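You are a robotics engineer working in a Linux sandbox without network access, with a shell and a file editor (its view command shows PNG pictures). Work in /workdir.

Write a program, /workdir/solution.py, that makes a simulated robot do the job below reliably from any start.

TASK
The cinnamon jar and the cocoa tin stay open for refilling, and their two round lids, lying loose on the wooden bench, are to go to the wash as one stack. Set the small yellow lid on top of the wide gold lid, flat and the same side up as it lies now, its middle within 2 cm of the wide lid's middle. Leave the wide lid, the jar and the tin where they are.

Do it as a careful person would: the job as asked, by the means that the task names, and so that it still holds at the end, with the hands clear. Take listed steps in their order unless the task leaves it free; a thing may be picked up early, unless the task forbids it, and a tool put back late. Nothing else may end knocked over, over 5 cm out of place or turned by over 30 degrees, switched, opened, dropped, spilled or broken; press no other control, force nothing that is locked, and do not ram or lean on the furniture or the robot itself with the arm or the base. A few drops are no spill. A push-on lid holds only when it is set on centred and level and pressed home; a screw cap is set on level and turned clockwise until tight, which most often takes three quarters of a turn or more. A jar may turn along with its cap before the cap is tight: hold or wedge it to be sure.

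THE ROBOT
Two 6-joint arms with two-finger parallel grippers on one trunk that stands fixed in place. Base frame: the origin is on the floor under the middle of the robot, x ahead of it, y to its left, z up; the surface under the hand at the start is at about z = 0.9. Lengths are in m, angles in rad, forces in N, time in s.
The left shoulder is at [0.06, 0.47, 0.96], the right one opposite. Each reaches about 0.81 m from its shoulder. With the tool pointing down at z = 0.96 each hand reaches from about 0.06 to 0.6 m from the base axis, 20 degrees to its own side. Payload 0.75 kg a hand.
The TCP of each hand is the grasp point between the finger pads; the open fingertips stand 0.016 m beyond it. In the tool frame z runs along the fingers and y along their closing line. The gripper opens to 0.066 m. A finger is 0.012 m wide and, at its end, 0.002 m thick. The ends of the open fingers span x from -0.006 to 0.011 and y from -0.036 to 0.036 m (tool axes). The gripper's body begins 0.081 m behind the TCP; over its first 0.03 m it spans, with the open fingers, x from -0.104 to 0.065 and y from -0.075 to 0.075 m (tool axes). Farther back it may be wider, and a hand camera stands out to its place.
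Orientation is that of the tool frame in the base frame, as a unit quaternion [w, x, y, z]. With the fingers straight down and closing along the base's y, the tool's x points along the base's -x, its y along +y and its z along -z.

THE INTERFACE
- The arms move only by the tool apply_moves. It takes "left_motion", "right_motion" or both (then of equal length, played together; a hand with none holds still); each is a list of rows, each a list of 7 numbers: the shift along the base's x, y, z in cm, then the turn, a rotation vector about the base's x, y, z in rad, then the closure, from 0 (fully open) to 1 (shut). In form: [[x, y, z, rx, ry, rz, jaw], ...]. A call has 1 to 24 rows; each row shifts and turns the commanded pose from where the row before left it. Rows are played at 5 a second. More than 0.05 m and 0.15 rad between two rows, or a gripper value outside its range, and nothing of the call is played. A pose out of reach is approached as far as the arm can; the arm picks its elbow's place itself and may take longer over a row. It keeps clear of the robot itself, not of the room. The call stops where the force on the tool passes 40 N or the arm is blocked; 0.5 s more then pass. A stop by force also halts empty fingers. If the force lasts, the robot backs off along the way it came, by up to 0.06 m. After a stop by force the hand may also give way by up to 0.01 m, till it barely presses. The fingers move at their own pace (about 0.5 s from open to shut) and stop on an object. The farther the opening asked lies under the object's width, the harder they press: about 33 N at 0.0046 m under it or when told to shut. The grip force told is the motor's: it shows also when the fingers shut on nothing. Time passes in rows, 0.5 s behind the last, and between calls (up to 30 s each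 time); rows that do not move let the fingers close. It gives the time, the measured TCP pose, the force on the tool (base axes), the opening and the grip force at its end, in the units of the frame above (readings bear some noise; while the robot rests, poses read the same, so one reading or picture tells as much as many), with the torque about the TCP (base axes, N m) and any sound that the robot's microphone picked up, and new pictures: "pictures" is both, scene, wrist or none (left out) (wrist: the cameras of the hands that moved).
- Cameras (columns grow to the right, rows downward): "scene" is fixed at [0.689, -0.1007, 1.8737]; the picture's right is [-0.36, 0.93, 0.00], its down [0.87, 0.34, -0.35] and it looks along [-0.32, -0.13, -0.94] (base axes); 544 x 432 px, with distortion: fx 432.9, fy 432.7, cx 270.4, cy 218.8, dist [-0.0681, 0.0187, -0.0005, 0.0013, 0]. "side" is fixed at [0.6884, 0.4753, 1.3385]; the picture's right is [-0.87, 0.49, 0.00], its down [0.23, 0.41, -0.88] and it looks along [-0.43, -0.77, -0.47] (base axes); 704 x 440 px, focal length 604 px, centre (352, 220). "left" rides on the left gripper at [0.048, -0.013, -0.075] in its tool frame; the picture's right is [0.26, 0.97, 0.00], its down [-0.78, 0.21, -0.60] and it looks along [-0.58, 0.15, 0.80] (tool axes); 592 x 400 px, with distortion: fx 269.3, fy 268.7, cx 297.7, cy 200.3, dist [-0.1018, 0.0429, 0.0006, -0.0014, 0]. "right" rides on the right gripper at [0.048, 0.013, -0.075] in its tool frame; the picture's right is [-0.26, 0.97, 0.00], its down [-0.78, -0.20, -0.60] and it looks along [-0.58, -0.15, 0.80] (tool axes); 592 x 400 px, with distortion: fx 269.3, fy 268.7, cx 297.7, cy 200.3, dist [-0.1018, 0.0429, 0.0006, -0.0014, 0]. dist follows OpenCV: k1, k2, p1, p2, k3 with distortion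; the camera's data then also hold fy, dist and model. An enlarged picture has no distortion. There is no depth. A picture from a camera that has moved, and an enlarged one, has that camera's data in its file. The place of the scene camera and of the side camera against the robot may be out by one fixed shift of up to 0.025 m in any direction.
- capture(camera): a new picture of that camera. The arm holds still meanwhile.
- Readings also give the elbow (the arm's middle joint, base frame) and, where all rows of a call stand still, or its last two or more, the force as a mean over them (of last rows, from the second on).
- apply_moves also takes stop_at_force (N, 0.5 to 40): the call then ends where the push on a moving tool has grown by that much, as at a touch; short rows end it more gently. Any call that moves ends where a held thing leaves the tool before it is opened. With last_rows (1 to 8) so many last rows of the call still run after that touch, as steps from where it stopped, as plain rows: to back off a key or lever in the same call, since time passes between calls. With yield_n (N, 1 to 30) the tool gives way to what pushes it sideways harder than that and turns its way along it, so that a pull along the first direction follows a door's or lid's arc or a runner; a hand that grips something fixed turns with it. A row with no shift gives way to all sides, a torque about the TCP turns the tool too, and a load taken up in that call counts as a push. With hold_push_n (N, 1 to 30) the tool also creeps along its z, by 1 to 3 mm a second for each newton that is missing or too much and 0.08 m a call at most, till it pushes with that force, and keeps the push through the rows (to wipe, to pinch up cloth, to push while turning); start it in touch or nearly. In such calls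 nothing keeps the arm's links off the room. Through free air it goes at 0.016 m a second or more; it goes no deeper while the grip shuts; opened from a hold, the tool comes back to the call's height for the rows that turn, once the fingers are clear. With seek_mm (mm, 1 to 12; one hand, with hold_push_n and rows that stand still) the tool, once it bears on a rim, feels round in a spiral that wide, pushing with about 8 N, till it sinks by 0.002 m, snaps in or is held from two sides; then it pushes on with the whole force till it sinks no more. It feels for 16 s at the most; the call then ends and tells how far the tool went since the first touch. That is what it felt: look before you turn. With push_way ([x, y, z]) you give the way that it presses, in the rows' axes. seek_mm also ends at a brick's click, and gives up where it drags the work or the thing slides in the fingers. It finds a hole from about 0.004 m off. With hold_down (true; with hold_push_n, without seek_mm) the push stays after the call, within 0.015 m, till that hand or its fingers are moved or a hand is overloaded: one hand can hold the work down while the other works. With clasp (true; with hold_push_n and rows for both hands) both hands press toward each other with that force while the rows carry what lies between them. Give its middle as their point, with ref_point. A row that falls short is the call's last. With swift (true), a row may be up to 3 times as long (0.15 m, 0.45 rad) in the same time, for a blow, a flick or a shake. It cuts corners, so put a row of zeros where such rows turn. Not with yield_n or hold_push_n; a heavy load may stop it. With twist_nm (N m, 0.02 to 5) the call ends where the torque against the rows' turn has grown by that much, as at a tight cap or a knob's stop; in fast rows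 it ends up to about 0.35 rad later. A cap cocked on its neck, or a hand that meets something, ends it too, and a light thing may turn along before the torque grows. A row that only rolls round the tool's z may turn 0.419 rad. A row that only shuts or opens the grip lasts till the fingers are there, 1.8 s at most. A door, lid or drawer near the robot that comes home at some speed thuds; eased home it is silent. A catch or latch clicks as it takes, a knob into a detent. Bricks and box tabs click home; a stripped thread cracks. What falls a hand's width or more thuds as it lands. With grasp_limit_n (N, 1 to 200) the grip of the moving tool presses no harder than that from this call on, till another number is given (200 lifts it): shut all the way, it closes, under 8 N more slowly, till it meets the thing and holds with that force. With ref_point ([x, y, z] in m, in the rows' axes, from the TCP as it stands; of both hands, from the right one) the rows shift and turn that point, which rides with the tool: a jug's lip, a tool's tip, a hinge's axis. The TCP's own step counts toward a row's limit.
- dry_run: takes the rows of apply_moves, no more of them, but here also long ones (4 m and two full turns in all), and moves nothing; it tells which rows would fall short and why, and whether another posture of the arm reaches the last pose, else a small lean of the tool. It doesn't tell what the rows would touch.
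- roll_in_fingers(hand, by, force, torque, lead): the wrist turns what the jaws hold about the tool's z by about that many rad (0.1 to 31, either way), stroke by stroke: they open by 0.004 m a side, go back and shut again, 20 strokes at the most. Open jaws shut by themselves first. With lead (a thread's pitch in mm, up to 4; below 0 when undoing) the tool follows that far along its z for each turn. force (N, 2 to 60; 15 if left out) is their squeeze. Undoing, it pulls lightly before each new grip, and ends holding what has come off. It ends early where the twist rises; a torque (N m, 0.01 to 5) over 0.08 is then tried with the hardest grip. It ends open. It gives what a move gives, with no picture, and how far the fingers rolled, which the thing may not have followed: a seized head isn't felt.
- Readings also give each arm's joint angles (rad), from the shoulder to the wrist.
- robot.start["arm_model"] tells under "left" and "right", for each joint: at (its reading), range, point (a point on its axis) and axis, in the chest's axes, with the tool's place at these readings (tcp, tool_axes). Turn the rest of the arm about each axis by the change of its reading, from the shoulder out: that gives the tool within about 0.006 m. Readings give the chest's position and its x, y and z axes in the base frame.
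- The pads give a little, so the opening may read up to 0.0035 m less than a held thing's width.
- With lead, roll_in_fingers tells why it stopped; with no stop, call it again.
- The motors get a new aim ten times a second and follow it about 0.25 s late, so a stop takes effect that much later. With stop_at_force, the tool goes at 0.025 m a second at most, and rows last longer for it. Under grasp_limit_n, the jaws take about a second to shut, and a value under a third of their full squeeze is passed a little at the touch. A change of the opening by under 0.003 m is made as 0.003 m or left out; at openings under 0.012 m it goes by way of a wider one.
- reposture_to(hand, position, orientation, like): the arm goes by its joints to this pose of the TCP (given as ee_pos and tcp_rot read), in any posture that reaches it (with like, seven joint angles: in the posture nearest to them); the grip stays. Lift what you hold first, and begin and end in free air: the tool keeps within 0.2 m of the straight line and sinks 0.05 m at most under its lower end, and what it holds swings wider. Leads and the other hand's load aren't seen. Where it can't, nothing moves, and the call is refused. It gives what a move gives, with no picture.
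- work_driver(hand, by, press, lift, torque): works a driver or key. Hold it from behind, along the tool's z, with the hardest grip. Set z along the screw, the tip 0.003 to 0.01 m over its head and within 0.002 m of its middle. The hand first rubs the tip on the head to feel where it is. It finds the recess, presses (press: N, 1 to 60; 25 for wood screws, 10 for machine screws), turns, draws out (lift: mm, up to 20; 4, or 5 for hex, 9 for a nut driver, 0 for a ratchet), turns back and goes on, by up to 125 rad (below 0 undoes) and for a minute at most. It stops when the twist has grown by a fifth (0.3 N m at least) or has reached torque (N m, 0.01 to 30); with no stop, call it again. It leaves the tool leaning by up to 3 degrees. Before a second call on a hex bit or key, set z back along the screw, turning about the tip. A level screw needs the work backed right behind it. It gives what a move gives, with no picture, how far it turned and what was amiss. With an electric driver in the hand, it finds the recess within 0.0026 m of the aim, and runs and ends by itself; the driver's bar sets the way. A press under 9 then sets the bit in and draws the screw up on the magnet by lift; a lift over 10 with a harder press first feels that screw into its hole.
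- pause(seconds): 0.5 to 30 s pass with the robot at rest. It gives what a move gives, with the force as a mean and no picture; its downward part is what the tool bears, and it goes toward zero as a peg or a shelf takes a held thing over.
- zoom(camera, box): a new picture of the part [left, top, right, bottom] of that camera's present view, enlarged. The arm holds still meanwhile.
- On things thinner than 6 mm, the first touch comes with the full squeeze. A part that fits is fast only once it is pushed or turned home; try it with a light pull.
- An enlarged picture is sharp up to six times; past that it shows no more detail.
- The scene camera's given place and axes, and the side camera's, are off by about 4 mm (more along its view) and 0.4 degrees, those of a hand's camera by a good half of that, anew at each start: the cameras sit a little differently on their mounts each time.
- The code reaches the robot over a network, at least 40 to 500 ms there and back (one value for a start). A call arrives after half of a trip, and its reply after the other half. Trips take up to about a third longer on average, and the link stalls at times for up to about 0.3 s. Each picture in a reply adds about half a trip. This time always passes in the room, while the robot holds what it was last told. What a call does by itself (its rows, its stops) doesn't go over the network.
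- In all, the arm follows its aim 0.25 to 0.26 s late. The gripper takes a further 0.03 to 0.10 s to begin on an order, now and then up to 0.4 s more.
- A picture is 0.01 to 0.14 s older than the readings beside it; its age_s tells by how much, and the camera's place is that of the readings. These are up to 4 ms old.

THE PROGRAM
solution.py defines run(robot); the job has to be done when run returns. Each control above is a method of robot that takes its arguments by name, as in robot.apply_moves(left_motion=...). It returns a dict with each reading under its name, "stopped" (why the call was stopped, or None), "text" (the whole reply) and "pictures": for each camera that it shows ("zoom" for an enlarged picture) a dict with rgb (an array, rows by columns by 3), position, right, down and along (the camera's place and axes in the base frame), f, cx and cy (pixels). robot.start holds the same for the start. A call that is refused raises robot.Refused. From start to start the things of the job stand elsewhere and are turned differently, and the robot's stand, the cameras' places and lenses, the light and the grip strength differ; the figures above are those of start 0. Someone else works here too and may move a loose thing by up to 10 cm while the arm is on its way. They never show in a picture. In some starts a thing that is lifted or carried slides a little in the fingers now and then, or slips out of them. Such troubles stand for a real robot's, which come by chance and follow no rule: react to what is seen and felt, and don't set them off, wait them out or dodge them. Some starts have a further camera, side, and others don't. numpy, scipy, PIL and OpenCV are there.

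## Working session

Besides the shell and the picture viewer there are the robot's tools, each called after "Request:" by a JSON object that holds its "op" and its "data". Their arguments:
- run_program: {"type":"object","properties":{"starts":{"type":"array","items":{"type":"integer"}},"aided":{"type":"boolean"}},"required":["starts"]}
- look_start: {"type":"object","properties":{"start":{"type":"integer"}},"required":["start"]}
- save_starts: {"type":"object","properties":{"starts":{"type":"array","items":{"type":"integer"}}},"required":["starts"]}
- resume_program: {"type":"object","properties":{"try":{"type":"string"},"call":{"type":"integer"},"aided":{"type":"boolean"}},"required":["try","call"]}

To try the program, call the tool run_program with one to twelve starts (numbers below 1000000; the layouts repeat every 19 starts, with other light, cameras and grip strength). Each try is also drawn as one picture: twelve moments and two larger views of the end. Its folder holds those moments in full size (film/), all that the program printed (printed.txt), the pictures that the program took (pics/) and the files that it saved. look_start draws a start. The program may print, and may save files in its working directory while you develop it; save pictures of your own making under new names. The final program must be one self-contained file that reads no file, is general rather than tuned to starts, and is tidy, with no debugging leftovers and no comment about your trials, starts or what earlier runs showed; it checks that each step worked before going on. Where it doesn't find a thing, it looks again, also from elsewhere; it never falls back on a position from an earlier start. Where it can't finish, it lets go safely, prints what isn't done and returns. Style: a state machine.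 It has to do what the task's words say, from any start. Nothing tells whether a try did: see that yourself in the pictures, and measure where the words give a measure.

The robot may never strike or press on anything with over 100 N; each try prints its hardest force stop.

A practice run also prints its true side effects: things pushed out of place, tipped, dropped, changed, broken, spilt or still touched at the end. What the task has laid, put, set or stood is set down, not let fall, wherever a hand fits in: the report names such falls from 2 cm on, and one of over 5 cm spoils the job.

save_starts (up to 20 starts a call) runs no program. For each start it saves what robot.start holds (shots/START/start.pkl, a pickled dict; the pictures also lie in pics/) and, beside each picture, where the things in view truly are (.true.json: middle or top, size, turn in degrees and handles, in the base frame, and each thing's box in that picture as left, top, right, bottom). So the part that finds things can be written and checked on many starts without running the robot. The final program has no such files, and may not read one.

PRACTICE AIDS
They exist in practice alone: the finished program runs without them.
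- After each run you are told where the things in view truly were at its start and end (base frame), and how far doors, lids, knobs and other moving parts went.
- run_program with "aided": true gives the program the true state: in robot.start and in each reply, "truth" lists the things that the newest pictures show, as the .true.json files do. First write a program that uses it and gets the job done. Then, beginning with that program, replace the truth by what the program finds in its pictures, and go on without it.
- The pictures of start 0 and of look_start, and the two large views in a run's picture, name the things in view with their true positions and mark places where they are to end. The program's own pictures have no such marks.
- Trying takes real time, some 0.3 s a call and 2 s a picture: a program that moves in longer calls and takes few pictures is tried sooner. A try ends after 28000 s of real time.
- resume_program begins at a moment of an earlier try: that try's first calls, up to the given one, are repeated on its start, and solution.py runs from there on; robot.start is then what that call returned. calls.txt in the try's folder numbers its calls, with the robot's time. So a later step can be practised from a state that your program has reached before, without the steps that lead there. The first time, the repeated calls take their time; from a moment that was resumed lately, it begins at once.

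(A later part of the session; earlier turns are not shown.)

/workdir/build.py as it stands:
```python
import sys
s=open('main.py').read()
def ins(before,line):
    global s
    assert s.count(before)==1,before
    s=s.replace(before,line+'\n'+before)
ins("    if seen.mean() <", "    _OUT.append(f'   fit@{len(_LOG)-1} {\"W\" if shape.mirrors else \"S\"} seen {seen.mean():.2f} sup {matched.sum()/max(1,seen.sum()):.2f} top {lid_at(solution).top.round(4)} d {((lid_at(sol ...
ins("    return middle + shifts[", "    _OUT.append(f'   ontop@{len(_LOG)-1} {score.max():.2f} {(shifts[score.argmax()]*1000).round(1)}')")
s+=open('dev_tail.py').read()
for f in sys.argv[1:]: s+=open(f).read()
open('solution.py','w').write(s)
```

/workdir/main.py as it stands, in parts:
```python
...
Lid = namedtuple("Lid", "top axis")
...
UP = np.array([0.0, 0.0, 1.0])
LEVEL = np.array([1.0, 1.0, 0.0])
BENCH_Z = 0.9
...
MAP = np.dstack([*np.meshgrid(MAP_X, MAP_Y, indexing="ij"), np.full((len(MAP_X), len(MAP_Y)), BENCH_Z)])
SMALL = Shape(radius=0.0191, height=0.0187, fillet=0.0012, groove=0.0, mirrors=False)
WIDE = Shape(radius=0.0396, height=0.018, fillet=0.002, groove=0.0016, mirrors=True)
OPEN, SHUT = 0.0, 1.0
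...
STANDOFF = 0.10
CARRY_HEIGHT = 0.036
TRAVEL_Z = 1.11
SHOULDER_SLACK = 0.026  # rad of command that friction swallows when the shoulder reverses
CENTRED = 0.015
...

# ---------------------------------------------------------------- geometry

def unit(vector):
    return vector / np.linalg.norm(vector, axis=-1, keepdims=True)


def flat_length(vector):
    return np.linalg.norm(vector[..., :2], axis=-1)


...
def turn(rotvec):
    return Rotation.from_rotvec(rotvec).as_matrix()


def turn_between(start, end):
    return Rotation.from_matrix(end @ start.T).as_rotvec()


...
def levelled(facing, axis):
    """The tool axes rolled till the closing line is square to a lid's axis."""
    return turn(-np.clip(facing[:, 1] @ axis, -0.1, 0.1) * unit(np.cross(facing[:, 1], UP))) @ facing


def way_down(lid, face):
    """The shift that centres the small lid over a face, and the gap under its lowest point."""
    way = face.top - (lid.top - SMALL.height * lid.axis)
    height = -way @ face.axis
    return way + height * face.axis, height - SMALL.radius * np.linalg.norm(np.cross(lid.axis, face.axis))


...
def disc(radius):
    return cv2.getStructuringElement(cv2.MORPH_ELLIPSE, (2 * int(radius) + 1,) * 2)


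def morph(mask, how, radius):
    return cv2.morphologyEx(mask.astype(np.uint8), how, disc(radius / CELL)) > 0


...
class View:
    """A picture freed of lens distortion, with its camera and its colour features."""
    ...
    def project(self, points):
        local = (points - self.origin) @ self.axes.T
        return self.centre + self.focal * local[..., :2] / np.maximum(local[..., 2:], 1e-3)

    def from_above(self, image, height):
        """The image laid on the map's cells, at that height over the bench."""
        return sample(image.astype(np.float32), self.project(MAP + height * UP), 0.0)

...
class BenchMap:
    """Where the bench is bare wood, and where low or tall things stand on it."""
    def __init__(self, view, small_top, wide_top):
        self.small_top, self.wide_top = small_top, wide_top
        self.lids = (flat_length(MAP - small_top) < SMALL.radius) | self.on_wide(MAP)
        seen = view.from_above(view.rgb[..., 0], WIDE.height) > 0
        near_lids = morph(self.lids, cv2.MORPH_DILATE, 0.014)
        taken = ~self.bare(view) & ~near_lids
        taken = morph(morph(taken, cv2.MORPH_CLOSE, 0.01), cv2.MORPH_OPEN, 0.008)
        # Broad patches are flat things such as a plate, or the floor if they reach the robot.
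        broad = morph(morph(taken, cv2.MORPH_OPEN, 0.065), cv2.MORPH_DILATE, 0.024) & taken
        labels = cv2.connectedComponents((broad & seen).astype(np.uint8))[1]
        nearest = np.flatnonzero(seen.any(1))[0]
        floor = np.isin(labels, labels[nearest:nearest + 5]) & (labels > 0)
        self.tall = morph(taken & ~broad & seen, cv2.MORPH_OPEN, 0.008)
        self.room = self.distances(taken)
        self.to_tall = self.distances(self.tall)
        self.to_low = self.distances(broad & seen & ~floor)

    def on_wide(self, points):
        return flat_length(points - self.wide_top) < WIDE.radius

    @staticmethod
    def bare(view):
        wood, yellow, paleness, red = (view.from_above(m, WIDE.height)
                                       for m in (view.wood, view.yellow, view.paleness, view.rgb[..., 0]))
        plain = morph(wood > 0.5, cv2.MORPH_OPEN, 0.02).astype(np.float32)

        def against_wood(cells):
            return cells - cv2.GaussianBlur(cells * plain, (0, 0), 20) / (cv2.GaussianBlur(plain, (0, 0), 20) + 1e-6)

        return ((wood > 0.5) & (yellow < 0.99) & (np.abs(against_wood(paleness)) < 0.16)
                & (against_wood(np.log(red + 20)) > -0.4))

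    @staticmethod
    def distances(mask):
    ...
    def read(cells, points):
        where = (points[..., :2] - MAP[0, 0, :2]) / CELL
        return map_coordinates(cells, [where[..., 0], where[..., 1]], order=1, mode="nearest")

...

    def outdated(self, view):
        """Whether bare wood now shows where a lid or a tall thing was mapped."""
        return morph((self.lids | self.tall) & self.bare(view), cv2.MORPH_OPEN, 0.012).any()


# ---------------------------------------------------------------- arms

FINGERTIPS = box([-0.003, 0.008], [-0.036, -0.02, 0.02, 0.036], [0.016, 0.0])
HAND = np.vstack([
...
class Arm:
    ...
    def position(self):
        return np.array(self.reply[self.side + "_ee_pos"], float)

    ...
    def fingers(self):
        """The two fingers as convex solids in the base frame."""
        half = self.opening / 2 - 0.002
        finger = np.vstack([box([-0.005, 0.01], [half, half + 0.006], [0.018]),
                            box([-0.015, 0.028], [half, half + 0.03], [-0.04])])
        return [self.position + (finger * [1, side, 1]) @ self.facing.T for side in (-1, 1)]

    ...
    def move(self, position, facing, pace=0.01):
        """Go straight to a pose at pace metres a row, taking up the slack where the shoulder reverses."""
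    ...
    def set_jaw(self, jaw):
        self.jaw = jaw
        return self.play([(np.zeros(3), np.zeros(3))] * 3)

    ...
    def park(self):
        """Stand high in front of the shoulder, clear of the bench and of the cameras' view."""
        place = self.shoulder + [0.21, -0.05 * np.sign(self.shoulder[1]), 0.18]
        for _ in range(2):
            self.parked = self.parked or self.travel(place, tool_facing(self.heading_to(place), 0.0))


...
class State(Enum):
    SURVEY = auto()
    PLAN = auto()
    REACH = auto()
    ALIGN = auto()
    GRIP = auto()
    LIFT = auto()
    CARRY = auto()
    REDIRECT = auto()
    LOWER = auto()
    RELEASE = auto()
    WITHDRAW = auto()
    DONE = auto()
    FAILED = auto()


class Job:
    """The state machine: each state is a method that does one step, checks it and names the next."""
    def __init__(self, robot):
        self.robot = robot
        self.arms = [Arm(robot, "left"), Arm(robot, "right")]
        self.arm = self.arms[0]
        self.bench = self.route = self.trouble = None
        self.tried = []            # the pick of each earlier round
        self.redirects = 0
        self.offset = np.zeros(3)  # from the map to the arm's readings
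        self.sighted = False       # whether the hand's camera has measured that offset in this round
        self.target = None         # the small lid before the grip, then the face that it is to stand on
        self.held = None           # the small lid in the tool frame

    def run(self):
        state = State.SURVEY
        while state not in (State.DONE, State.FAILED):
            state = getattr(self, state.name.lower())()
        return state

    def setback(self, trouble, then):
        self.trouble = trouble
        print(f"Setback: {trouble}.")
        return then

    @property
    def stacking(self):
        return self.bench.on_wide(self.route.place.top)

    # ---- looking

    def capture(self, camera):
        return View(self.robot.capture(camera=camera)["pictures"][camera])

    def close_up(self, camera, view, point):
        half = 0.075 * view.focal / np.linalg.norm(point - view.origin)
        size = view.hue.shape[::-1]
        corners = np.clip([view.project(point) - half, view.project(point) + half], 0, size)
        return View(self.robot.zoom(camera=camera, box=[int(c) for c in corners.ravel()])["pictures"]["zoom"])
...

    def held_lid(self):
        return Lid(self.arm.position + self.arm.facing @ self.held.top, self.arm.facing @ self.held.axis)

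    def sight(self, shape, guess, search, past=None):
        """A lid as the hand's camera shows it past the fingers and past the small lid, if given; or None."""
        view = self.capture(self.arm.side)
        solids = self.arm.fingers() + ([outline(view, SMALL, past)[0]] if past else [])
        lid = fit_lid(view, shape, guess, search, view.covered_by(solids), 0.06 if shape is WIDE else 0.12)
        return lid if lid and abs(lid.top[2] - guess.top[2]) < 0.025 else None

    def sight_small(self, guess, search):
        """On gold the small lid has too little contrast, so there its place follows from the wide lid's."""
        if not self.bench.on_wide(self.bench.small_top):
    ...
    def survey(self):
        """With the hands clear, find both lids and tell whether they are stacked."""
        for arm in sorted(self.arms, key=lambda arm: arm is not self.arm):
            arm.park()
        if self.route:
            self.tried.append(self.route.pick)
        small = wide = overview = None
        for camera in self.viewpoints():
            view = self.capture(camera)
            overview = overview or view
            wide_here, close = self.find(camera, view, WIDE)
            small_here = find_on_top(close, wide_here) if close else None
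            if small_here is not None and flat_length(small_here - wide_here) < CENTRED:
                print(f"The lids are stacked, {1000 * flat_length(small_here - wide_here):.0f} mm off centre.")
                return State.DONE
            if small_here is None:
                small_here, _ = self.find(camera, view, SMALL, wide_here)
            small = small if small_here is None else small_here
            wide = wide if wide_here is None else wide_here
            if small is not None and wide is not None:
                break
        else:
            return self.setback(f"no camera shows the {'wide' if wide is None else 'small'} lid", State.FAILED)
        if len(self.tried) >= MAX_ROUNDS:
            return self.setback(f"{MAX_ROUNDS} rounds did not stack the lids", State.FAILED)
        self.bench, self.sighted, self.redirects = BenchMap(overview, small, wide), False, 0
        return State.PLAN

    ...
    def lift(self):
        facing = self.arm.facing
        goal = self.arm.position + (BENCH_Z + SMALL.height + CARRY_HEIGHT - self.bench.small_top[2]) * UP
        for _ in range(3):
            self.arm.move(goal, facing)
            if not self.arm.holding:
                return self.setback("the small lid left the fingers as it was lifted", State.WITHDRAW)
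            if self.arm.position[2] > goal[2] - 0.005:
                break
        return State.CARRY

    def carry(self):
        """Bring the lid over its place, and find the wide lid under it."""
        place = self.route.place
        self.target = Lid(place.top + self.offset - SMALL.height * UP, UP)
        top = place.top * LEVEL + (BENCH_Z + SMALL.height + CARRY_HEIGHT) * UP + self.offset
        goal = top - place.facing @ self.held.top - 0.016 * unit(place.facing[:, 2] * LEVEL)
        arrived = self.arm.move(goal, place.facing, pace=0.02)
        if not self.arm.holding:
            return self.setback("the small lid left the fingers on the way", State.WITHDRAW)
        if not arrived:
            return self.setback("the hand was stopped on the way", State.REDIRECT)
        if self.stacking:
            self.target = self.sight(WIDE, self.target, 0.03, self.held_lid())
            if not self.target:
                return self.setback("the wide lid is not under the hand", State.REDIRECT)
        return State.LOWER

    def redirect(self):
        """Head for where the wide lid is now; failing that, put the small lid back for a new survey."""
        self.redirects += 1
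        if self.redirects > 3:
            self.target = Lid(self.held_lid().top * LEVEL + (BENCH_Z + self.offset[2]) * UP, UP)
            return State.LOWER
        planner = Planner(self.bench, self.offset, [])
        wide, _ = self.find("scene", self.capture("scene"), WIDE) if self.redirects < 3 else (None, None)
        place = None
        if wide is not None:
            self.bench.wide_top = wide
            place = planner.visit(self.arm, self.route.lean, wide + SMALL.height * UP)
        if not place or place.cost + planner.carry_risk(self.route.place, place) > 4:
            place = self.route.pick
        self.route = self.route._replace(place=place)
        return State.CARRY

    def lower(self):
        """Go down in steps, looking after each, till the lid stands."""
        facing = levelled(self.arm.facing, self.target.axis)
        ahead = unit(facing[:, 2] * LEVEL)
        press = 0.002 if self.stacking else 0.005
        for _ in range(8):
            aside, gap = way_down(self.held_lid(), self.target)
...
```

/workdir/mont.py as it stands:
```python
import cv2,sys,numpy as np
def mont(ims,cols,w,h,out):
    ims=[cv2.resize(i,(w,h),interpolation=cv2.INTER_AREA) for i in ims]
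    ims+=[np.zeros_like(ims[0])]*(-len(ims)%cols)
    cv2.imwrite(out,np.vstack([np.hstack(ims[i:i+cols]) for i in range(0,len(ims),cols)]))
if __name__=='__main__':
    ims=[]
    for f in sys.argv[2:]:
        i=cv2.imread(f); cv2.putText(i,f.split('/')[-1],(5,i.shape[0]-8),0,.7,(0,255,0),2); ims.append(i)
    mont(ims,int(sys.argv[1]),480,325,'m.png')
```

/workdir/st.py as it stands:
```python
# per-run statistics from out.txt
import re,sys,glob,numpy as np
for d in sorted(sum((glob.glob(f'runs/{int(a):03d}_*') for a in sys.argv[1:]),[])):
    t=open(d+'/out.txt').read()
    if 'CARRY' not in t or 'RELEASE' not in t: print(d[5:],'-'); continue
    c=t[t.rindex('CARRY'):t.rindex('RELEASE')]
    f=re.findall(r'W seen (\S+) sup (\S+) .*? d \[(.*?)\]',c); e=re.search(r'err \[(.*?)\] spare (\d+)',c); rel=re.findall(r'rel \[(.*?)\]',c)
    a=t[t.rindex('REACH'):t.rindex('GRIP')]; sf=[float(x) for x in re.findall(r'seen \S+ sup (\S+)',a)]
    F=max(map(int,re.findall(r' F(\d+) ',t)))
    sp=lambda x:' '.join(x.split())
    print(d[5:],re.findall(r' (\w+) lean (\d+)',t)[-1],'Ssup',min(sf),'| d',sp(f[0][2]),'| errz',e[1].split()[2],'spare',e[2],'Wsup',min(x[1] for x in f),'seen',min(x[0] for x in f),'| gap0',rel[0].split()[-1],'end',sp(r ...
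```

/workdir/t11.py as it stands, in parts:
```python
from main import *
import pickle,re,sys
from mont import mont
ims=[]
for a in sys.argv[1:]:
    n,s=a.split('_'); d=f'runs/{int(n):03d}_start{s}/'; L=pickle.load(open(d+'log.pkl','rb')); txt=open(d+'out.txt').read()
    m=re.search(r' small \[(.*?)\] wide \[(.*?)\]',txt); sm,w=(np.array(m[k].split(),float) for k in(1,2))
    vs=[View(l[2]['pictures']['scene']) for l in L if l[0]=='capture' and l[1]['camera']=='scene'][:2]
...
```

View /workdir/m.png

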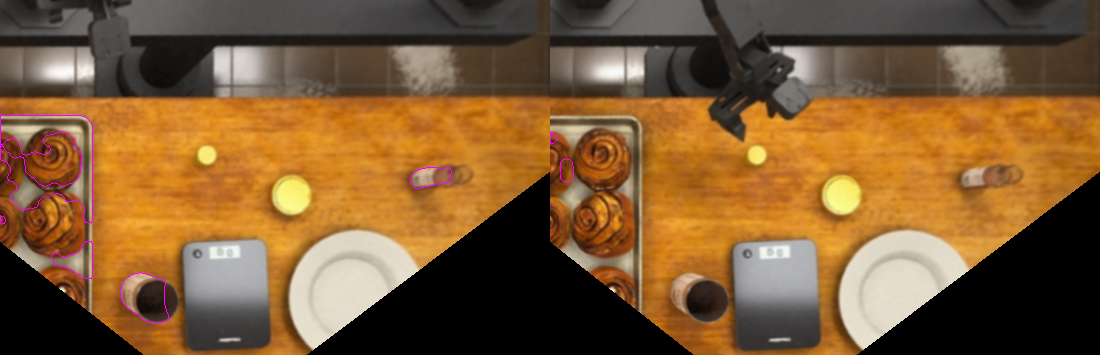

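```bash
cd /workdir && python3 - <<'EOF'
s=open('/workdir/main.py').read()
def rep(a,b):
    global s
    assert s.count(a)==1,(s.count(a),a)
    s=s.replace(a,b)
def between(a,b,new):
    global s
    i=s.index(a); j=s.index(b,i) if b else len(s); s=s[:i]+new+s[j:]
rep('''        seen = view.from_above(view.rgb[..., 0], WIDE.height) > 0
''','''        self.colours = self.colours_in(view)
        seen = self.colours[..., 0] > 0
''')
rep('''    @staticmethod
    def bare(view):''','''    @staticmethod
    def colours_in(view):
        return np.dstack([view.from_above(channel, WIDE.height) for channel in cv2.split(view.rgb)])

    @staticmethod
    def bare(view):''')
between("    def outdated(self","\n\n# ------",'''    def outdated(self, view):
        """Whether bare wood has come to show where a lid or a tall thing was mapped."""
        changed = cv2.blur(np.abs(self.colours_in(view) - self.colours).max(-1), (5, 5)) > 12
        return morph((self.lids | self.tall) & changed & self.bare(view), cv2.MORPH_OPEN, 0.012).any()

    def take_small(self):
        self.lids = self.on_wide(MAP)
''')
rep("    REDIRECT = auto()\n","    TURN_BACK = auto()\n")
rep("    DONE = auto()\n    FAILED = auto()\n","    GIVE_UP = auto()\n    FINISH = auto()\n    END = auto()\n")
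rep("        self.redirects = 0\n","")
between("    def run(self):","    def setback",'''    def run(self):
        state = State.SURVEY
        while state is not State.END:
            try:
                state = getattr(self, state.name.lower())()
            except self.robot.Refused as refusal:
                ending = state in (State.GIVE_UP, State.FINISH)
                state = self.setback(f"a call was refused ({refusal})", State.END if ending else State.GIVE_UP)

''')
s=s.replace("State.FAILED","State.GIVE_UP").replace("State.DONE","State.FINISH")
rep("self.bench, self.sighted, self.redirects = BenchMap(overview, small, wide), False, 0","self.bench, self.sighted = BenchMap(overview, small, wide), False")
rep('''                break
        return State.CARRY
''','''                self.bench.take_small()
                return State.CARRY
        return self.setback("the hand did not rise with the small lid", State.TURN_BACK)
''')
between("    def carry(self):",None,'''    def carry(self):
        """Bring the lid over its place in short legs, which hold the height, and find the wide lid under it."""
        place = self.route.place
        self.target = Lid(place.top + self.offset - SMALL.height * UP, UP)
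        top = place.top * LEVEL + (BENCH_Z + SMALL.height + CARRY_HEIGHT) * UP + self.offset
        goal = top - place.facing @ self.held.top - 0.016 * unit(place.facing[:, 2] * LEVEL)
        start, rotvec = self.arm.position * LEVEL + goal * UP, turn_between(place.facing, self.arm.facing)
        for rest in np.linspace(1, 0, 2 + int(flat_length(goal - start) / CARRY_LEG))[1:]:
            if place is not self.route.pick and self.bench.outdated(self.capture("scene")):
                return self.setback("something on the bench has moved", State.TURN_BACK)
            moved = self.arm.move(goal + rest * (start - goal), turn(rest * rotvec) @ place.facing, pace=0.015)
            if not self.arm.holding:
                return self.setback("the small lid left the fingers on the way", State.WITHDRAW)
            if not moved:
                return self.setback("the hand was stopped on the way", State.TURN_BACK)
        if self.stacking:
            self.target = self.sight(WIDE, self.target, 0.03, self.held_lid())
            if not self.target:
                return self.setback("the wide lid is not under the hand", State.TURN_BACK)
        return State.LOWER

    def turn_back(self):
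        """Take the lid back to where it was picked, for a new survey."""
        if self.route.place is self.route.pick:
            self.set_down_here()
            return State.RELEASE
        self.route = self.route._replace(place=self.route.pick)
        return State.CARRY

    def lower(self):
        """Go down in steps, looking after each, till the lid stands."""
        facing = levelled(self.arm.facing, self.target.axis)
        ahead = unit(facing[:, 2] * LEVEL)
        press = 0.002 if self.stacking else 0.004
        for _ in range(8):
            aside, gap = way_down(self.held_lid(), self.target)
            last = gap < 0.011 and flat_length(aside) < 0.012
            shift = aside - (gap + press) * self.target.axis
            if not last:
                shift += (0.007 + press) * UP - 0.005 * ahead
            before = self.arm.position
            moved = self.arm.move(before + shift, facing, pace=0.005)
            if not self.arm.holding:
                return self.setback("the small lid left the fingers as it was lowered", State.WITHDRAW)
            if self.stacking:
                wide = self.sight(WIDE, self.target, 0.012, self.held_lid())
                if not wide and not last:
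                    return self.setback("the wide lid is no longer under the hand", State.TURN_BACK)
                self.target = wide or self.target
            borne = not moved or before[2] - self.arm.position[2] < -0.3 * shift[2]
            gap = way_down(self.held_lid(), self.target)[1]
            if last and gap < (0.004 if borne else 0.0025 - press):
                return State.RELEASE
        if gap < 0.008:
            return State.RELEASE
        return self.setback("the small lid did not come down", State.TURN_BACK)

    def release(self):
        for _ in range(3):
            self.arm.set_jaw(OPEN)
            if self.arm.opening > 2 * SMALL.radius + 0.015:
                return State.WITHDRAW
        return self.setback("the fingers do not open", State.GIVE_UP)

    def withdraw(self):
        """Rise off the lids, then back away along the fingers."""
        facing = self.arm.facing
        self.arm.move(self.arm.position + 0.02 * UP - 0.015 * facing[:, 2], facing)
        self.arm.jaw = OPEN
        self.arm.move(self.arm.position - 0.07 * facing[:, 2], facing, pace=0.02)
        return State.SURVEY

    def give_up(self):
        print(f"Not done: the small lid is not seen on the middle of the wide lid; {self.trouble}.")
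        if self.arm.holding:
            self.set_down_here()
            self.release()
            self.withdraw()
        return State.FINISH

    def finish(self):
        for arm in self.arms:
            arm.park()
        return State.END


def run(robot):
    Job(robot).run()
''')
rep('''    # ---- looking
''','''    def held_lid(self):
        return Lid(self.arm.position + self.arm.facing @ self.held.top, self.arm.facing @ self.held.axis)

    def set_down_here(self):
        top = self.held_lid().top - self.offset
        drop = top[2] - SMALL.height - BENCH_Z - WIDE.height * self.bench.on_wide(top)
        goal, facing = self.arm.position - drop * UP, self.arm.facing
        for _ in range(2):
            self.arm.move(goal, facing, pace=0.005)

    # ---- looking
''')
rep('''    def held_lid(self):
        return Lid(self.arm.position + self.arm.facing @ self.held.top, self.arm.facing @ self.held.axis)

    def sight(''','''    def sight(''')
rep("CARRY_HEIGHT = 0.036\n","CARRY_HEIGHT = 0.036\nCARRY_LEG = 0.065\n")
open('/workdir/main.py','w').write(s)
EOF
python3 build.py && python3 -c "import solution"
```

```text
(no output)
```

Request:
{"op": "run_program", "data": {"starts": [5042,8,101,2345,31337,77001,123456,999001]}}

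```text
start 5042: the program ran to its end; ended at 64 s after 47 calls; force stops 0; side effects: none; picture: runs/008_start5042/film.png
truly, at the start (base frame, m): lid middle [0.5, -0.09, 0.909], turned -90.0 degrees; lid middle [0.58, 0.08, 0.909], turned -90.0 degrees; cinnamon roll middle [0.505, -0.767, 0.929]; cinnamon roll middle [0.515, -0.645, 0.932]; cinnamon roll middle [0.502, -0.911, 0.929]; cinnamon roll middle [0.519, -0.518, 0.93]; cinnamon roll middle [0.649, -0.632, 0.933]; cinnamon roll middle [0.653, -0.781, 0.929]; sheet pan middle [0.65, -0.65, 0.912], turned -90.0 degrees; baking paper middle [0.655, -0.645, 0.902], its own corners [[0.452, -0.339, 0.902], [0.45, -0.95, 0.902], [0.857, -0.95, 0.902], [0.857, -0.339, 0.902]], 100% lying open; cinnamon roll middle [0.511, -0.399, 0.931]; cinnamon roll middle [0.642, -0.518, 0.929]; cinnamon roll middle [0.665, -0.896, 0.931]; cinnamon jar middle [0.579, 0.322, 0.95], turned -177.0 degrees; utensil drawer middle [0.571, 0.1, 0.765], slid to 0.0 (shut 0.0, open 0.38)
truly, at the end (base frame, m): lid middle [0.582, 0.08, 0.927], turned -75.0 degrees; lid middle [0.583, 0.078, 0.909], turned -90.0 degrees; cinnamon roll middle [0.511, -0.399, 0.931]; cinnamon roll middle [0.519, -0.518, 0.93]; cinnamon jar middle [0.579, 0.322, 0.95], turned -177.0 degrees; cinnamon roll middle [0.515, -0.645, 0.932]; cinnamon roll middle [0.644, -0.397, 0.932]; cinnamon roll middle [0.642, -0.518, 0.929]
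truly, parts that move: utensil drawer slides from 0 (shut) to 380 (open) mm: 0 at the start, 0 to 0 on the way, 0 at the end; kitchen scale tare button slides from 0 (shut) to 2 (open) mm: -0 at the start, -0 to -0 on the way, -0 at the end; induction plate heat dial turns from 210 (shut) to 0 (open) degrees: 210 at the start, 210 to 210 on the way, 210 at the end
The lids are stacked, 2 mm off centre.

start 8: the program ran to its end; ended at 135 s after 97 calls; force stops 0; side effects: none; picture: runs/008_start8/film.png
truly, at the start (base frame, m): lid middle [0.45, -0.14, 0.909], turned -90.0 degrees; lid middle [0.53, 0.03, 0.909], turned -90.0 degrees; cinnamon roll middle [0.465, -0.695, 0.932]; cinnamon roll middle [0.455, -0.817, 0.929]; cinnamon roll middle [0.469, -0.568, 0.93]; cinnamon roll middle [0.452, -0.961, 0.929]; cinnamon roll middle [0.599, -0.682, 0.933]; sheet pan middle [0.6, -0.7, 0.912], turned -90.0 degrees; cinnamon roll middle [0.603, -0.831, 0.929]; cinnamon jar middle [0.499, 0.296, 0.95], turned -89.0 degrees; baking paper middle [0.605, -0.695, 0.902], its own corners [[0.402, -0.389, 0.902], [0.4, -1.0, 0.902], [0.807, -1.0, 0.902], [0.807, -0.389, 0.902]], 100% lying open; cinnamon roll middle [0.461, -0.449, 0.931]; cinnamon roll middle [0.592, -0.568, 0.929]; utensil drawer middle [0.521, 0.05, 0.765], slid to 0.0 (shut 0.0, open 0.38); cinnamon roll middle [0.615, -0.946, 0.931]; cinnamon roll middle [0.594, -0.447, 0.932]
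truly, at the end (base frame, m): lid middle [0.529, 0.03, 0.927], turned -77.0 degrees; lid middle [0.53, 0.03, 0.909], turned -90.0 degrees; cinnamon roll middle [0.461, -0.449, 0.931]; cinnamon roll middle [0.469, -0.568, 0.93]; cinnamon jar middle [0.499, 0.296, 0.95], turned -89.0 degrees; cinnamon roll middle [0.594, -0.447, 0.932]; cinnamon roll middle [0.465, -0.695, 0.932]; cinnamon roll middle [0.592, -0.568, 0.929]
truly, parts that move: utensil drawer slides from 0 (shut) to 380 (open) mm: 0 at the start, 0 to 0 on the way, 0 at the end; dial turns from 0 (shut) to 355 (open) degrees: 0 at the start, 0 to 0 on the way, 0 at the end; kitchen scale tare button slides from 0 (shut) to 2 (open) mm: -0 at the start, -0 to -0 on the way, -0 at the end; induction plate heat dial turns from 210 (shut) to 0 (open) degrees: 210 at the start, 210 to 210 on the way, 210 at the end
Setback: something on the bench has moved.
Setback: something on the bench has moved.
Setback: something on the bench has moved.
Setback: something on the bench has moved.
Setback: something on the bench has moved.
The lids are stacked, 2 mm off centre.

start 101: the program ran to its end; ended at 77 s after 48 calls; force stops 0; side effects: none; picture: runs/008_start101/film.png
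truly, at the start (base frame, m): lid middle [0.45, -0.09, 0.909], turned -90.0 degrees; lid middle [0.53, 0.08, 0.909], turned -90.0 degrees; cinnamon jar middle [0.495, 0.267, 0.95], turned -175.0 degrees; cocoa tin middle [0.594, -0.219, 0.963], turned -45.0 degrees; cinnamon roll middle [0.461, -0.399, 0.931]; kitchen scale tare button middle [0.647, -0.11, 0.919], slid to -0.0 (shut 0.0, open 0.002); utensil drawer middle [0.521, 0.1, 0.765], slid to 0.0 (shut 0.0, open 0.38); cinnamon roll middle [0.594, -0.397, 0.932]; cinnamon roll middle [0.469, -0.518, 0.93]; dinner plate middle [0.735, 0.205, 0.912], turned -90.0 degrees
truly, at the end (base frame, m): lid middle [0.529, 0.079, 0.927], turned -59.0 degrees; lid middle [0.53, 0.08, 0.909], turned -90.0 degrees; cinnamon roll middle [0.461, -0.399, 0.931]; cinnamon roll middle [0.469, -0.518, 0.93]; cinnamon jar middle [0.495, 0.267, 0.95], turned -175.0 degrees; cinnamon roll middle [0.465, -0.645, 0.932]; cinnamon roll middle [0.594, -0.397, 0.932]; cinnamon roll middle [0.592, -0.518, 0.929]; cocoa tin middle [0.594, -0.219, 0.963], turned -45.0 degrees; cinnamon roll middle [0.599, -0.632, 0.933]; cinnamon roll middle [0.455, -0.767, 0.929]
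truly, parts that move: kitchen scale tare button slides from 0 (shut) to 2 (open) mm: -0 at the start, -0 to -0 on the way, -0 at the end; utensil drawer slides from 0 (shut) to 380 (open) mm: 0 at the start, 0 to 0 on the way, 0 at the end; induction plate heat dial turns from 210 (shut) to 0 (open) degrees: 210 at the start, 210 to 210 on the way, 210 at the end
The lids are stacked, 1 mm off centre.

start 2345: the program ran to its end; ended at 67 s after 47 calls; force stops 0; side effects: none; picture: runs/008_start2345/film.png
truly, at the start (base frame, m): lid middle [0.45, -0.14, 0.909], turned -90.0 degrees; lid middle [0.53, 0.03, 0.909], turned -90.0 degrees; cinnamon roll middle [0.465, -0.695, 0.932]; cinnamon roll middle [0.455, -0.817, 0.929]; cinnamon roll middle [0.469, -0.568, 0.93]; cinnamon roll middle [0.452, -0.961, 0.929]; cinnamon jar middle [0.499, 0.296, 0.95], turned -89.0 degrees; cinnamon roll middle [0.599, -0.682, 0.933]; cinnamon roll middle [0.603, -0.831, 0.929]; sheet pan middle [0.6, -0.7, 0.912], turned -90.0 degrees; baking paper middle [0.605, -0.695, 0.902], its own corners [[0.402, -0.389, 0.902], [0.4, -1.0, 0.902], [0.807, -1.0, 0.902], [0.807, -0.389, 0.902]], 100% lying open; cinnamon roll middle [0.461, -0.449, 0.931]; cinnamon roll middle [0.592, -0.568, 0.929]; utensil drawer middle [0.521, 0.05, 0.765], slid to 0.0 (shut 0.0, open 0.38); cinnamon roll middle [0.615, -0.946, 0.931]; cinnamon roll middle [0.594, -0.446, 0.932]
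truly, at the end (base frame, m): lid middle [0.527, 0.027, 0.927], turned -84.0 degrees; lid middle [0.53, 0.03, 0.909], turned -90.0 degrees; cinnamon roll middle [0.461, -0.449, 0.931]; cinnamon roll middle [0.469, -0.568, 0.93]; cinnamon jar middle [0.499, 0.296, 0.95], turned -89.0 degrees; cinnamon roll middle [0.594, -0.446, 0.932]; cinnamon roll middle [0.465, -0.695, 0.932]; cinnamon roll middle [0.592, -0.568, 0.929]; dial middle [0.64, 0.55, 0.948], turned to 0.0 degrees (shut 0.0, open 355.0)
truly, parts that move: utensil drawer slides from 0 (shut) to 380 (open) mm: 0 at the start, 0 to 0 on the way, 0 at the end; dial turns from 0 (shut) to 355 (open) degrees: 0 at the start, 0 to 0 on the way, 0 at the end; kitchen scale tare button slides from 0 (shut) to 2 (open) mm: -0 at the start, -0 to -0 on the way, -0 at the end
The lids are stacked, 4 mm off centre.

start 31337: the program ran to its end; ended at 58 s after 48 calls; force stops 0; side effects: none; picture: runs/008_start31337/film.png
truly, at the start (base frame, m): lid middle [0.45, -0.09, 0.909], turned -90.0 degrees; lid middle [0.53, 0.08, 0.909], turned -90.0 degrees; cinnamon jar middle [0.495, 0.267, 0.95], turned -175.0 degrees; cinnamon roll middle [0.461, -0.399, 0.931]; cocoa tin middle [0.594, -0.219, 0.963], turned -45.0 degrees; utensil drawer middle [0.521, 0.1, 0.765], slid to 0.0 (shut 0.0, open 0.38); kitchen scale tare button middle [0.647, -0.109, 0.919], slid to -0.0 (shut 0.0, open 0.002); cinnamon roll middle [0.594, -0.396, 0.932]; cinnamon roll middle [0.469, -0.518, 0.93]; dinner plate middle [0.735, 0.205, 0.912], turned -90.0 degrees
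truly, at the end (base frame, m): lid middle [0.53, 0.081, 0.927], turned -59.0 degrees; lid middle [0.53, 0.08, 0.909], turned -90.0 degrees; cinnamon roll middle [0.461, -0.399, 0.931]; cinnamon roll middle [0.469, -0.518, 0.93]; cinnamon jar middle [0.495, 0.267, 0.95], turned -175.0 degrees; cinnamon roll middle [0.465, -0.645, 0.932]; cinnamon roll middle [0.594, -0.396, 0.932]; cinnamon roll middle [0.592, -0.518, 0.929]; cocoa tin middle [0.594, -0.219, 0.963], turned -45.0 degrees; cinnamon roll middle [0.599, -0.632, 0.933]; cinnamon roll middle [0.455, -0.767, 0.929]
truly, parts that move: utensil drawer slides from 0 (shut) to 380 (open) mm: 0 at the start, 0 to 0 on the way, 0 at the end; kitchen scale tare button slides from 0 (shut) to 2 (open) mm: -0 at the start, -0 to -0 on the way, -0 at the end
The lids are stacked, 0 mm off centre.

start 77001: the program ran to its end; ended at 76 s after 49 calls; force stops 0; side effects: none; picture: runs/008_start77001/film.png
truly, at the start (base frame, m): lid middle [0.45, -0.09, 0.909], turned -90.0 degrees; lid middle [0.53, 0.08, 0.909], turned -90.0 degrees; cinnamon roll middle [0.461, -0.399, 0.931]; kitchen scale tare button middle [0.647, -0.109, 0.919], slid to -0.0 (shut 0.0, open 0.002); cocoa tin middle [0.664, -0.242, 0.963], turned 180.0 degrees; utensil drawer middle [0.521, 0.1, 0.765], slid to 0.0 (shut 0.0, open 0.38); cinnamon jar middle [0.555, 0.339, 0.95], turned 108.0 degrees; cinnamon roll middle [0.594, -0.396, 0.932]; cinnamon roll middle [0.469, -0.518, 0.93]
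truly, at the end (base frame, m): lid middle [0.53, 0.082, 0.927], turned -75.0 degrees; lid middle [0.53, 0.08, 0.909], turned -90.0 degrees; cinnamon roll middle [0.461, -0.399, 0.931]; cinnamon roll middle [0.469, -0.518, 0.93]; cinnamon jar middle [0.555, 0.339, 0.95], turned 108.0 degrees; cinnamon roll middle [0.465, -0.645, 0.932]; cinnamon roll middle [0.594, -0.396, 0.932]; cinnamon roll middle [0.592, -0.518, 0.929]; cinnamon roll middle [0.455, -0.767, 0.929]; cinnamon roll middle [0.599, -0.632, 0.933]
truly, parts that move: kitchen scale tare button slides from 0 (shut) to 2 (open) mm: -0 at the start, -0 to -0 on the way, -0 at the end; utensil drawer slides from 0 (shut) to 380 (open) mm: 0 at the start, 0 to 0 on the way, 0 at the end
The lids are stacked, 1 mm off centre.

start 123456: the program ran to its end; ended at 79 s after 48 calls; force stops 0; side effects: none; picture: runs/008_start123456/film.png
truly, at the start (base frame, m): lid middle [0.45, -0.09, 0.909], turned -90.0 degrees; lid middle [0.53, 0.08, 0.909], turned -90.0 degrees; cinnamon roll middle [0.461, -0.399, 0.931]; cinnamon jar middle [0.555, 0.339, 0.95], turned 108.0 degrees; utensil drawer middle [0.521, 0.1, 0.765], slid to 0.0 (shut 0.0, open 0.38); kitchen scale tare button middle [0.647, -0.109, 0.919], slid to -0.0 (shut 0.0, open 0.002); cocoa tin middle [0.664, -0.242, 0.963], turned 180.0 degrees
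truly, at the end (base frame, m): lid middle [0.532, 0.082, 0.927], turned -75.0 degrees; lid middle [0.53, 0.08, 0.909], turned -90.0 degrees; cinnamon roll middle [0.461, -0.399, 0.931]; cinnamon roll middle [0.469, -0.518, 0.93]; cinnamon jar middle [0.555, 0.339, 0.95], turned 108.0 degrees; cinnamon roll middle [0.465, -0.645, 0.932]; cinnamon roll middle [0.594, -0.396, 0.932]; cinnamon roll middle [0.592, -0.518, 0.929]; cinnamon roll middle [0.455, -0.767, 0.929]; cinnamon roll middle [0.599, -0.632, 0.933]
truly, parts that move: utensil drawer slides from 0 (shut) to 380 (open) mm: 0 at the start, 0 to 0 on the way, 0 at the end; kitchen scale tare button slides from 0 (shut) to 2 (open) mm: -0 at the start, -0 to -0 on the way, -0 at the end
The lids are stacked, 3 mm off centre.

start 999001: the program ran to its end; ended at 53 s after 47 calls; force stops 0; side effects: none; picture: runs/008_start999001/film.png
truly, at the start (base frame, m): lid middle [0.5, -0.14, 0.909], turned -90.0 degrees; lid middle [0.58, 0.03, 0.909], turned -90.0 degrees; cinnamon jar middle [0.499, 0.171, 0.95], turned 70.0 degrees; cinnamon roll middle [0.511, -0.449, 0.931]; cocoa tin middle [0.68, -0.301, 0.963], turned -164.0 degrees; kitchen scale tare button middle [0.697, -0.159, 0.919], slid to -0.0 (shut 0.0, open 0.002)
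truly, at the end (base frame, m): lid middle [0.577, 0.029, 0.927], turned -81.0 degrees; lid middle [0.58, 0.03, 0.909], turned -90.0 degrees; cinnamon roll middle [0.511, -0.449, 0.931]; cinnamon roll middle [0.519, -0.568, 0.93]; cinnamon jar middle [0.499, 0.171, 0.95], turned 70.0 degrees; cinnamon roll middle [0.515, -0.695, 0.932]; cinnamon roll middle [0.644, -0.446, 0.932]
truly, parts that move: kitchen scale tare button slides from 0 (shut) to 2 (open) mm: -0 at the start, -0 to -0 on the way, -0 at the end; utensil drawer slides from 0 (shut) to 380 (open) mm: 0 at the start, 0 to 0 on the way, 0 at the end
The lids are stacked, 3 mm off centre.
```

```bash
cd /workdir && python3 st.py 8; python3 - <<'EOF'
import pickle,cv2,numpy as np
from mont import mont
L=pickle.load(open('runs/008_start8/log.pkl','rb'))
ps=[l[2]['pictures']['scene']['rgb'][:,:,::-1] for l in L if l[0]=='capture' and l[1]['camera']=='scene'][:2]
print([p.mean((0,1)).round(1) for p in ps])
mont([ps[0],ps[1],np.clip(128+3*(ps[1].astype(int)-ps[0]),0,255).astype(np.uint8)],3,440,330,'m.png')
EOF
```

```text
008_start101 ('left', '40') Ssup 0.91 | d 2. -2.1 1. | errz -2.2 spare 58 Wsup 0.86 seen 0.52 | gap0 19.1 end 0.7 0.1 0. -3.6 F 29
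008_start123456 ('left', '34') Ssup 0.88 | d -4.7 0.3 -0.9 | errz -8.3 spare 48 Wsup 0.87 seen 0.50 | gap0 20. end 1.1 0.4 -0.1 -2.8 F 29
008_start2345 ('right', '40') Ssup 0.93 | d 1.4 -2.2 1.7 | errz 0.4 spare 152 Wsup 0.83 seen 0.50 | gap0 14.4 end 0.7 1.4 0. -1.3 F 24
008_start31337 ('left', '37') Ssup 0.89 | d -1.3 -1.7 0.9 | errz -8.7 spare 56 Wsup 0.84 seen 0.52 | gap0 20. end 0.6 0.6 -0. -3.8 F 29
008_start5042 ('left', '46') Ssup 0.77 | d 1.2 0.1 -1.5 | errz 8. spare 49 Wsup 0.74 seen 0.57 | gap0 21.2 end -0.3 -3.2 -0.2 -1.7 F 28
008_start77001 ('left', '34') Ssup 0.91 | d -5.1 -0.3 -1. | errz -4. spare 53 Wsup 0.78 seen 0.53 | gap0 21.2 end -0.2 -0.9 0.1 -1.1 F 28
008_start8 ('left', '49') Ssup 0.86 | d -3.1 1.7 -0.6 | errz 7.1 spare 51 Wsup 0.74 seen 0.58 | gap0 19.5 end 0.1 -0.3 0. -0.5 F 31
008_start999001 ('right', '46') Ssup 0.79 | d 1.2 -5.7 -0.5 | errz 2.4 spare 133 Wsup 0.76 seen 0.55 | gap0 16.6 end 1.3 0.9 0. -0.9 F 32
[array([ 64.5,  97.5, 127.5]), array([ 64.8,  97.2, 126.9])]
```

View /workdir/m.png

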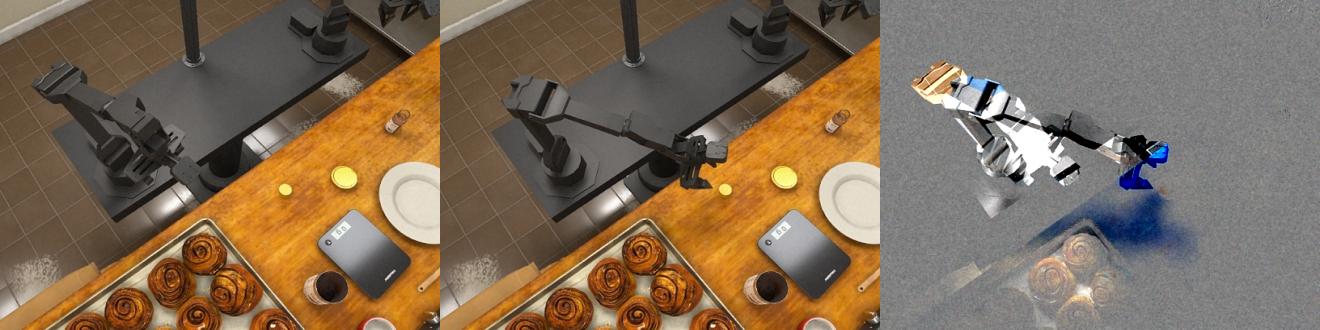

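```bash
cd /workdir && python3 - <<'EOF'
s=open('/workdir/main.py').read()
def rep(a,b):
    global s
    assert s.count(a)==1,(s.count(a),a)
    s=s.replace(a,b)
rep('''        changed = cv2.blur(np.abs(self.colours_in(view) - self.colours).max(-1), (5, 5)) > 12
''','''        ratio = cv2.blur(np.log((self.colours_in(view) + 20) / (self.colours + 20)), (3, 3))
        changed = (np.ptp(ratio, axis=-1) > 0.1) | (np.abs(ratio).max(-1) > 0.35)  # more than a shadow does
        changed = morph(changed, cv2.MORPH_CLOSE, 0.006)
''')
rep("morph((self.lids | self.tall) & changed & self.bare(view), cv2.MORPH_OPEN, 0.012).any()","morph((self.lids | self.tall) & near & changed & self.bare(view), cv2.MORPH_OPEN, 0.012).any()")
rep('''        return morph((self.lids | self.tall) & near''','''        near = np.minimum(flat_length(MAP - self.small_top), flat_length(MAP - self.wide_top)) < 0.3
        return morph((self.lids | self.tall) & near''')
open('/workdir/main.py','w').write(s)
EOF
cat > t12.py <<'EOF'
import pickle,re,sys,glob
src=open('main.py').read().replace("        return morph((self.lids | self.tall) & near & changed & self.bare(view), cv2.MORPH_OPEN, 0.012).any()","        return round(2*distance_transform_edt((self.lids | self.tall) & near & changed & self.bare(view)).max())")
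exec(src)
for d in sorted(sum((glob.glob(f'runs/{int(a):03d}_*/') for a in sys.argv[1:]),[])):
    L=pickle.load(open(d+'log.pkl','rb')); txt=open(d+'out.txt').read()
    m=re.search(r' small \[(.*?)\] wide \[(.*?)\]',txt)
    if not m: continue
    sm,w=(np.array(m[k].split(),float) for k in(1,2))
    ps=[l[2]['pictures']['scene'] for l in L if l[0]=='capture' and l[1]['camera']=='scene']
    v=View(ps[0]); b=BenchMap(v,sm,w); fp=[b.outdated(View(ps[1]))]; tp=[b.outdated(View(ps[-1]))]
    jar=b.tall&(flat_length(MAP-w)<.3)&(MAP[...,1]>w[1]+.03)&(MAP[...,0]<w[0]+.06)
    for cells in (b.on_wide(MAP),jar):
        if not cells.any(): tp.append(None); continue
        mk=np.zeros(v.hue.shape,np.uint8); q=np.clip(v.project(MAP[cells]+.018*UP).round().astype(int),0,np.array(v.hue.shape[::-1])-1); mk[q[:,1],q[:,0]]=1; mk=cv2.dilate(mk,disc(5))
        p=dict(ps[0]); p['dist']=None; rgb=v.rgb.copy(); rgb[mk>0]=np.median(v.rgb[(cv2.dilate(mk,disc(15))>mk)&v.wood],0); p['rgb']=rgb; tp.append(b.outdated(View(p)))
    b.take_small(); fp+=[b.outdated(View(p)) for p in ps[-4:]]
    print(d[5:-1],'false',max(fp),'true',tp)
EOF
python3 t12.py 7 8
```

```text
007_start10 false 2 true [18, 40, None]
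007_start11 false 4 true [18, 38, 13]
007_start16 false 4 true [20, 40, None]
007_start17 false 3 true [18, 40, 21]
007_start18 false 2 true [20, 39, 16]
007_start3 false 4 true [18, 38, 23]
007_start4 false 2 true [18, 39, 22]
007_start5 false 0 true [18, 39, 24]
007_start6 false 2 true [18, 40, 21]
007_start8 false 4 true [18, 40, 20]
007_start9 false 2 true [18, 39, 13]
008_start101 false 2 true [18, 40, 23]
008_start123456 false 4 true [20, 39, 20]
008_start2345 false 2 true [20, 39, 20]
008_start31337 false 2 true [18, 38, 24]
008_start5042 false 2 true [18, 39, 12]
008_start77001 false 3 true [18, 39, None]
008_start8 false 4 true [18, 40, 20]
008_start999001 false 0 true [20, 38, 23]
```

```bash
cd /workdir && python3 - <<'EOF'
s=open('/workdir/main.py').read()
def rep(a,b):
    global s
    assert s.count(a)==1,(s.count(a),a)
    s=s.replace(a,b)
rep("self.bare(view), cv2.MORPH_OPEN, 0.012).any()","self.bare(view), cv2.MORPH_OPEN, 0.008).any()")
open('/workdir/main.py','w').write(s)
EOF
cat > x_park.py <<'EOF'

def _s(self):
    for a in self.arms: a.park()
    for c in ('scene','left','right'): self.capture(c)
    return State.END
Job.survey=_s
EOF
python3 - <<'EOF'
# how often is the jar out of the scene view, and where?
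import pickle,glob,json,numpy as np
from main import *
for d in sorted(glob.glob('shots/*/'),key=lambda x:int(x.split('/')[1])):
    st=pickle.load(open(d+'start.pkl','rb')); v=View(st['pictures']['scene']); out=[]
    things={}
    for f in glob.glob(d+'pics/*.true.json'):
        j=json.load(open(f)); j=j if isinstance(j,list) else j.get('things',[])
        for t in j: things[t['name']]=t
    for n in('cinnamon jar','cocoa tin'):
        if n in things:
            p=np.array(things[n]['middle']); p[2]=.92; q=v.project(p)
            if not(8<q[0]<v.hue.shape[1]-8 and 8<q[1]<v.hue.shape[0]-8) and n[1]=='i': out.append((n,p[:2]))
    if out: print(d,out)
EOF
```

```text
Traceback (most recent call last):
  File "<stdin>", line 12, in <module>
KeyError: 'middle'
```

```bash
cd /workdir && head -c 700 shots/10/pics/000_scene.true.json; echo; python3 - <<'EOF'
import pickle,glob,json,numpy as np
from main import *
jars={}
for d in glob.glob('shots/*/'):
    for f in glob.glob(d+'pics/*.true.json'):
        j=json.load(open(f)); j=j if isinstance(j,list) else j.get('things',[])
        for t in j:
            if t['name']=='cinnamon jar': jars[int(d.split('/')[1])%19]=np.array(t.get('middle') or t.get('top') or t.get('position'))
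print({k:v[:2].round(2).tolist() for k,v in sorted(jars.items())})
for d in sorted(glob.glob('shots/*/'),key=lambda x:int(x.split('/')[1])):
    n=int(d.split('/')[1]); st=pickle.load(open(d+'start.pkl','rb')); v=View(st['pictures']['scene'])
    p=jars[n%19].copy(); p[2]=.92; q=v.project(p)
    if not(8<q[0]<v.hue.shape[1]-8 and 8<q[1]<v.hue.shape[0]-8): print(n,p[:2],end='; ')
EOF
```

```text
{"time_s": 0.0, "things": [{"name": "lid", "centre": [0.45, -0.09, 0.909], "size": [0.039, 0.039, 0.018], "yaw": -90.0, "tilt": 0, "foot_top_z": [0.9, 0.918], "box": [229, 253, 254, 279]}, {"name": "lid", "centre": [0.53, 0.08, 0.909], "size": [0.086, 0.086, 0.018], "yaw": -90.0, "tilt": 0, "foot_top_z": [0.9, 0.918], "box": [281, 339, 336, 396]}, {"name": "cinnamon roll", "centre": [0.461, -0.399, 0.931], "corners": [[0.517, -0.375, 0.908], [0.449, -0.342, 0.919], [0.398, -0.413, 0.92], [0.485, -0.453, 0.909]], "top_z": 0.975, "box": [45, 139, 121, 214]}, {"name": "cinnamon jar", "centre": [0.531, 0.276, 0.95], "size": [0.043, 0.043, 0.1], "yaw": -1.0, "tilt": 0, "foot_top_z": [0.9, 1.0], "Traceback (most recent call last):
  File "<stdin>", line 9, in <module>
IndexError: too many indices for array: array is 0-dimensional, but 1 were indexed
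```

```bash
cd /workdir && python3 - <<'EOF'
import pickle,glob,json,numpy as np
from main import *
jars={}
for d in glob.glob('shots/*/'):
    for f in glob.glob(d+'pics/*.true.json'):
        for t in json.load(open(f))['things']:
            if t['name']=='cinnamon jar': jars[int(d.split('/')[1])%19]=np.array(t['centre'])
pickle.dump(jars,open('jars.pkl','wb'))
print({k:v[:2].round(2).tolist() for k,v in sorted(jars.items())})
for d in sorted(glob.glob('shots/*/'),key=lambda x:int(x.split('/')[1])):
    n=int(d.split('/')[1]); st=pickle.load(open(d+'start.pkl','rb')); v=View(st['pictures']['scene'])
    p=jars[n%19].copy(); p[2]=.92; q=v.project(p)
    if not(8<q[0]<v.hue.shape[1]-8 and 8<q[1]<v.hue.shape[0]-8): print(n,p[:2],end='; ')
EOF
python3 t11.py 7_10 7_16 8_77001
```

```text
{0: [0.5, 0.17], 1: [0.46, 0.12], 2: [0.48, 0.22], 3: [0.36, 0.19], 4: [0.4, 0.19], 5: [0.42, 0.24], 6: [0.5, 0.27], 7: [0.58, 0.32], 8: [0.5, 0.3], 9: [0.38, 0.24], 10: [0.53, 0.28], 11: [0.4, 0.3], 12: [0.31, 0.24], 13: [0.56, 0.34], 14: [0.47, 0.12], 15: [0.47, 0.09], 16: [0.43, 0.25], 17: [0.55, 0.29], 18: [0.44, 0.3]}
10 [0.531 0.276]; 16 [0.433 0.252]; 30 [0.399 0.304]; 32 [0.555 0.339]; 5041 [0.495 0.267]; 5046 [0.399 0.304]; 5056 [0.476 0.224]; 
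```

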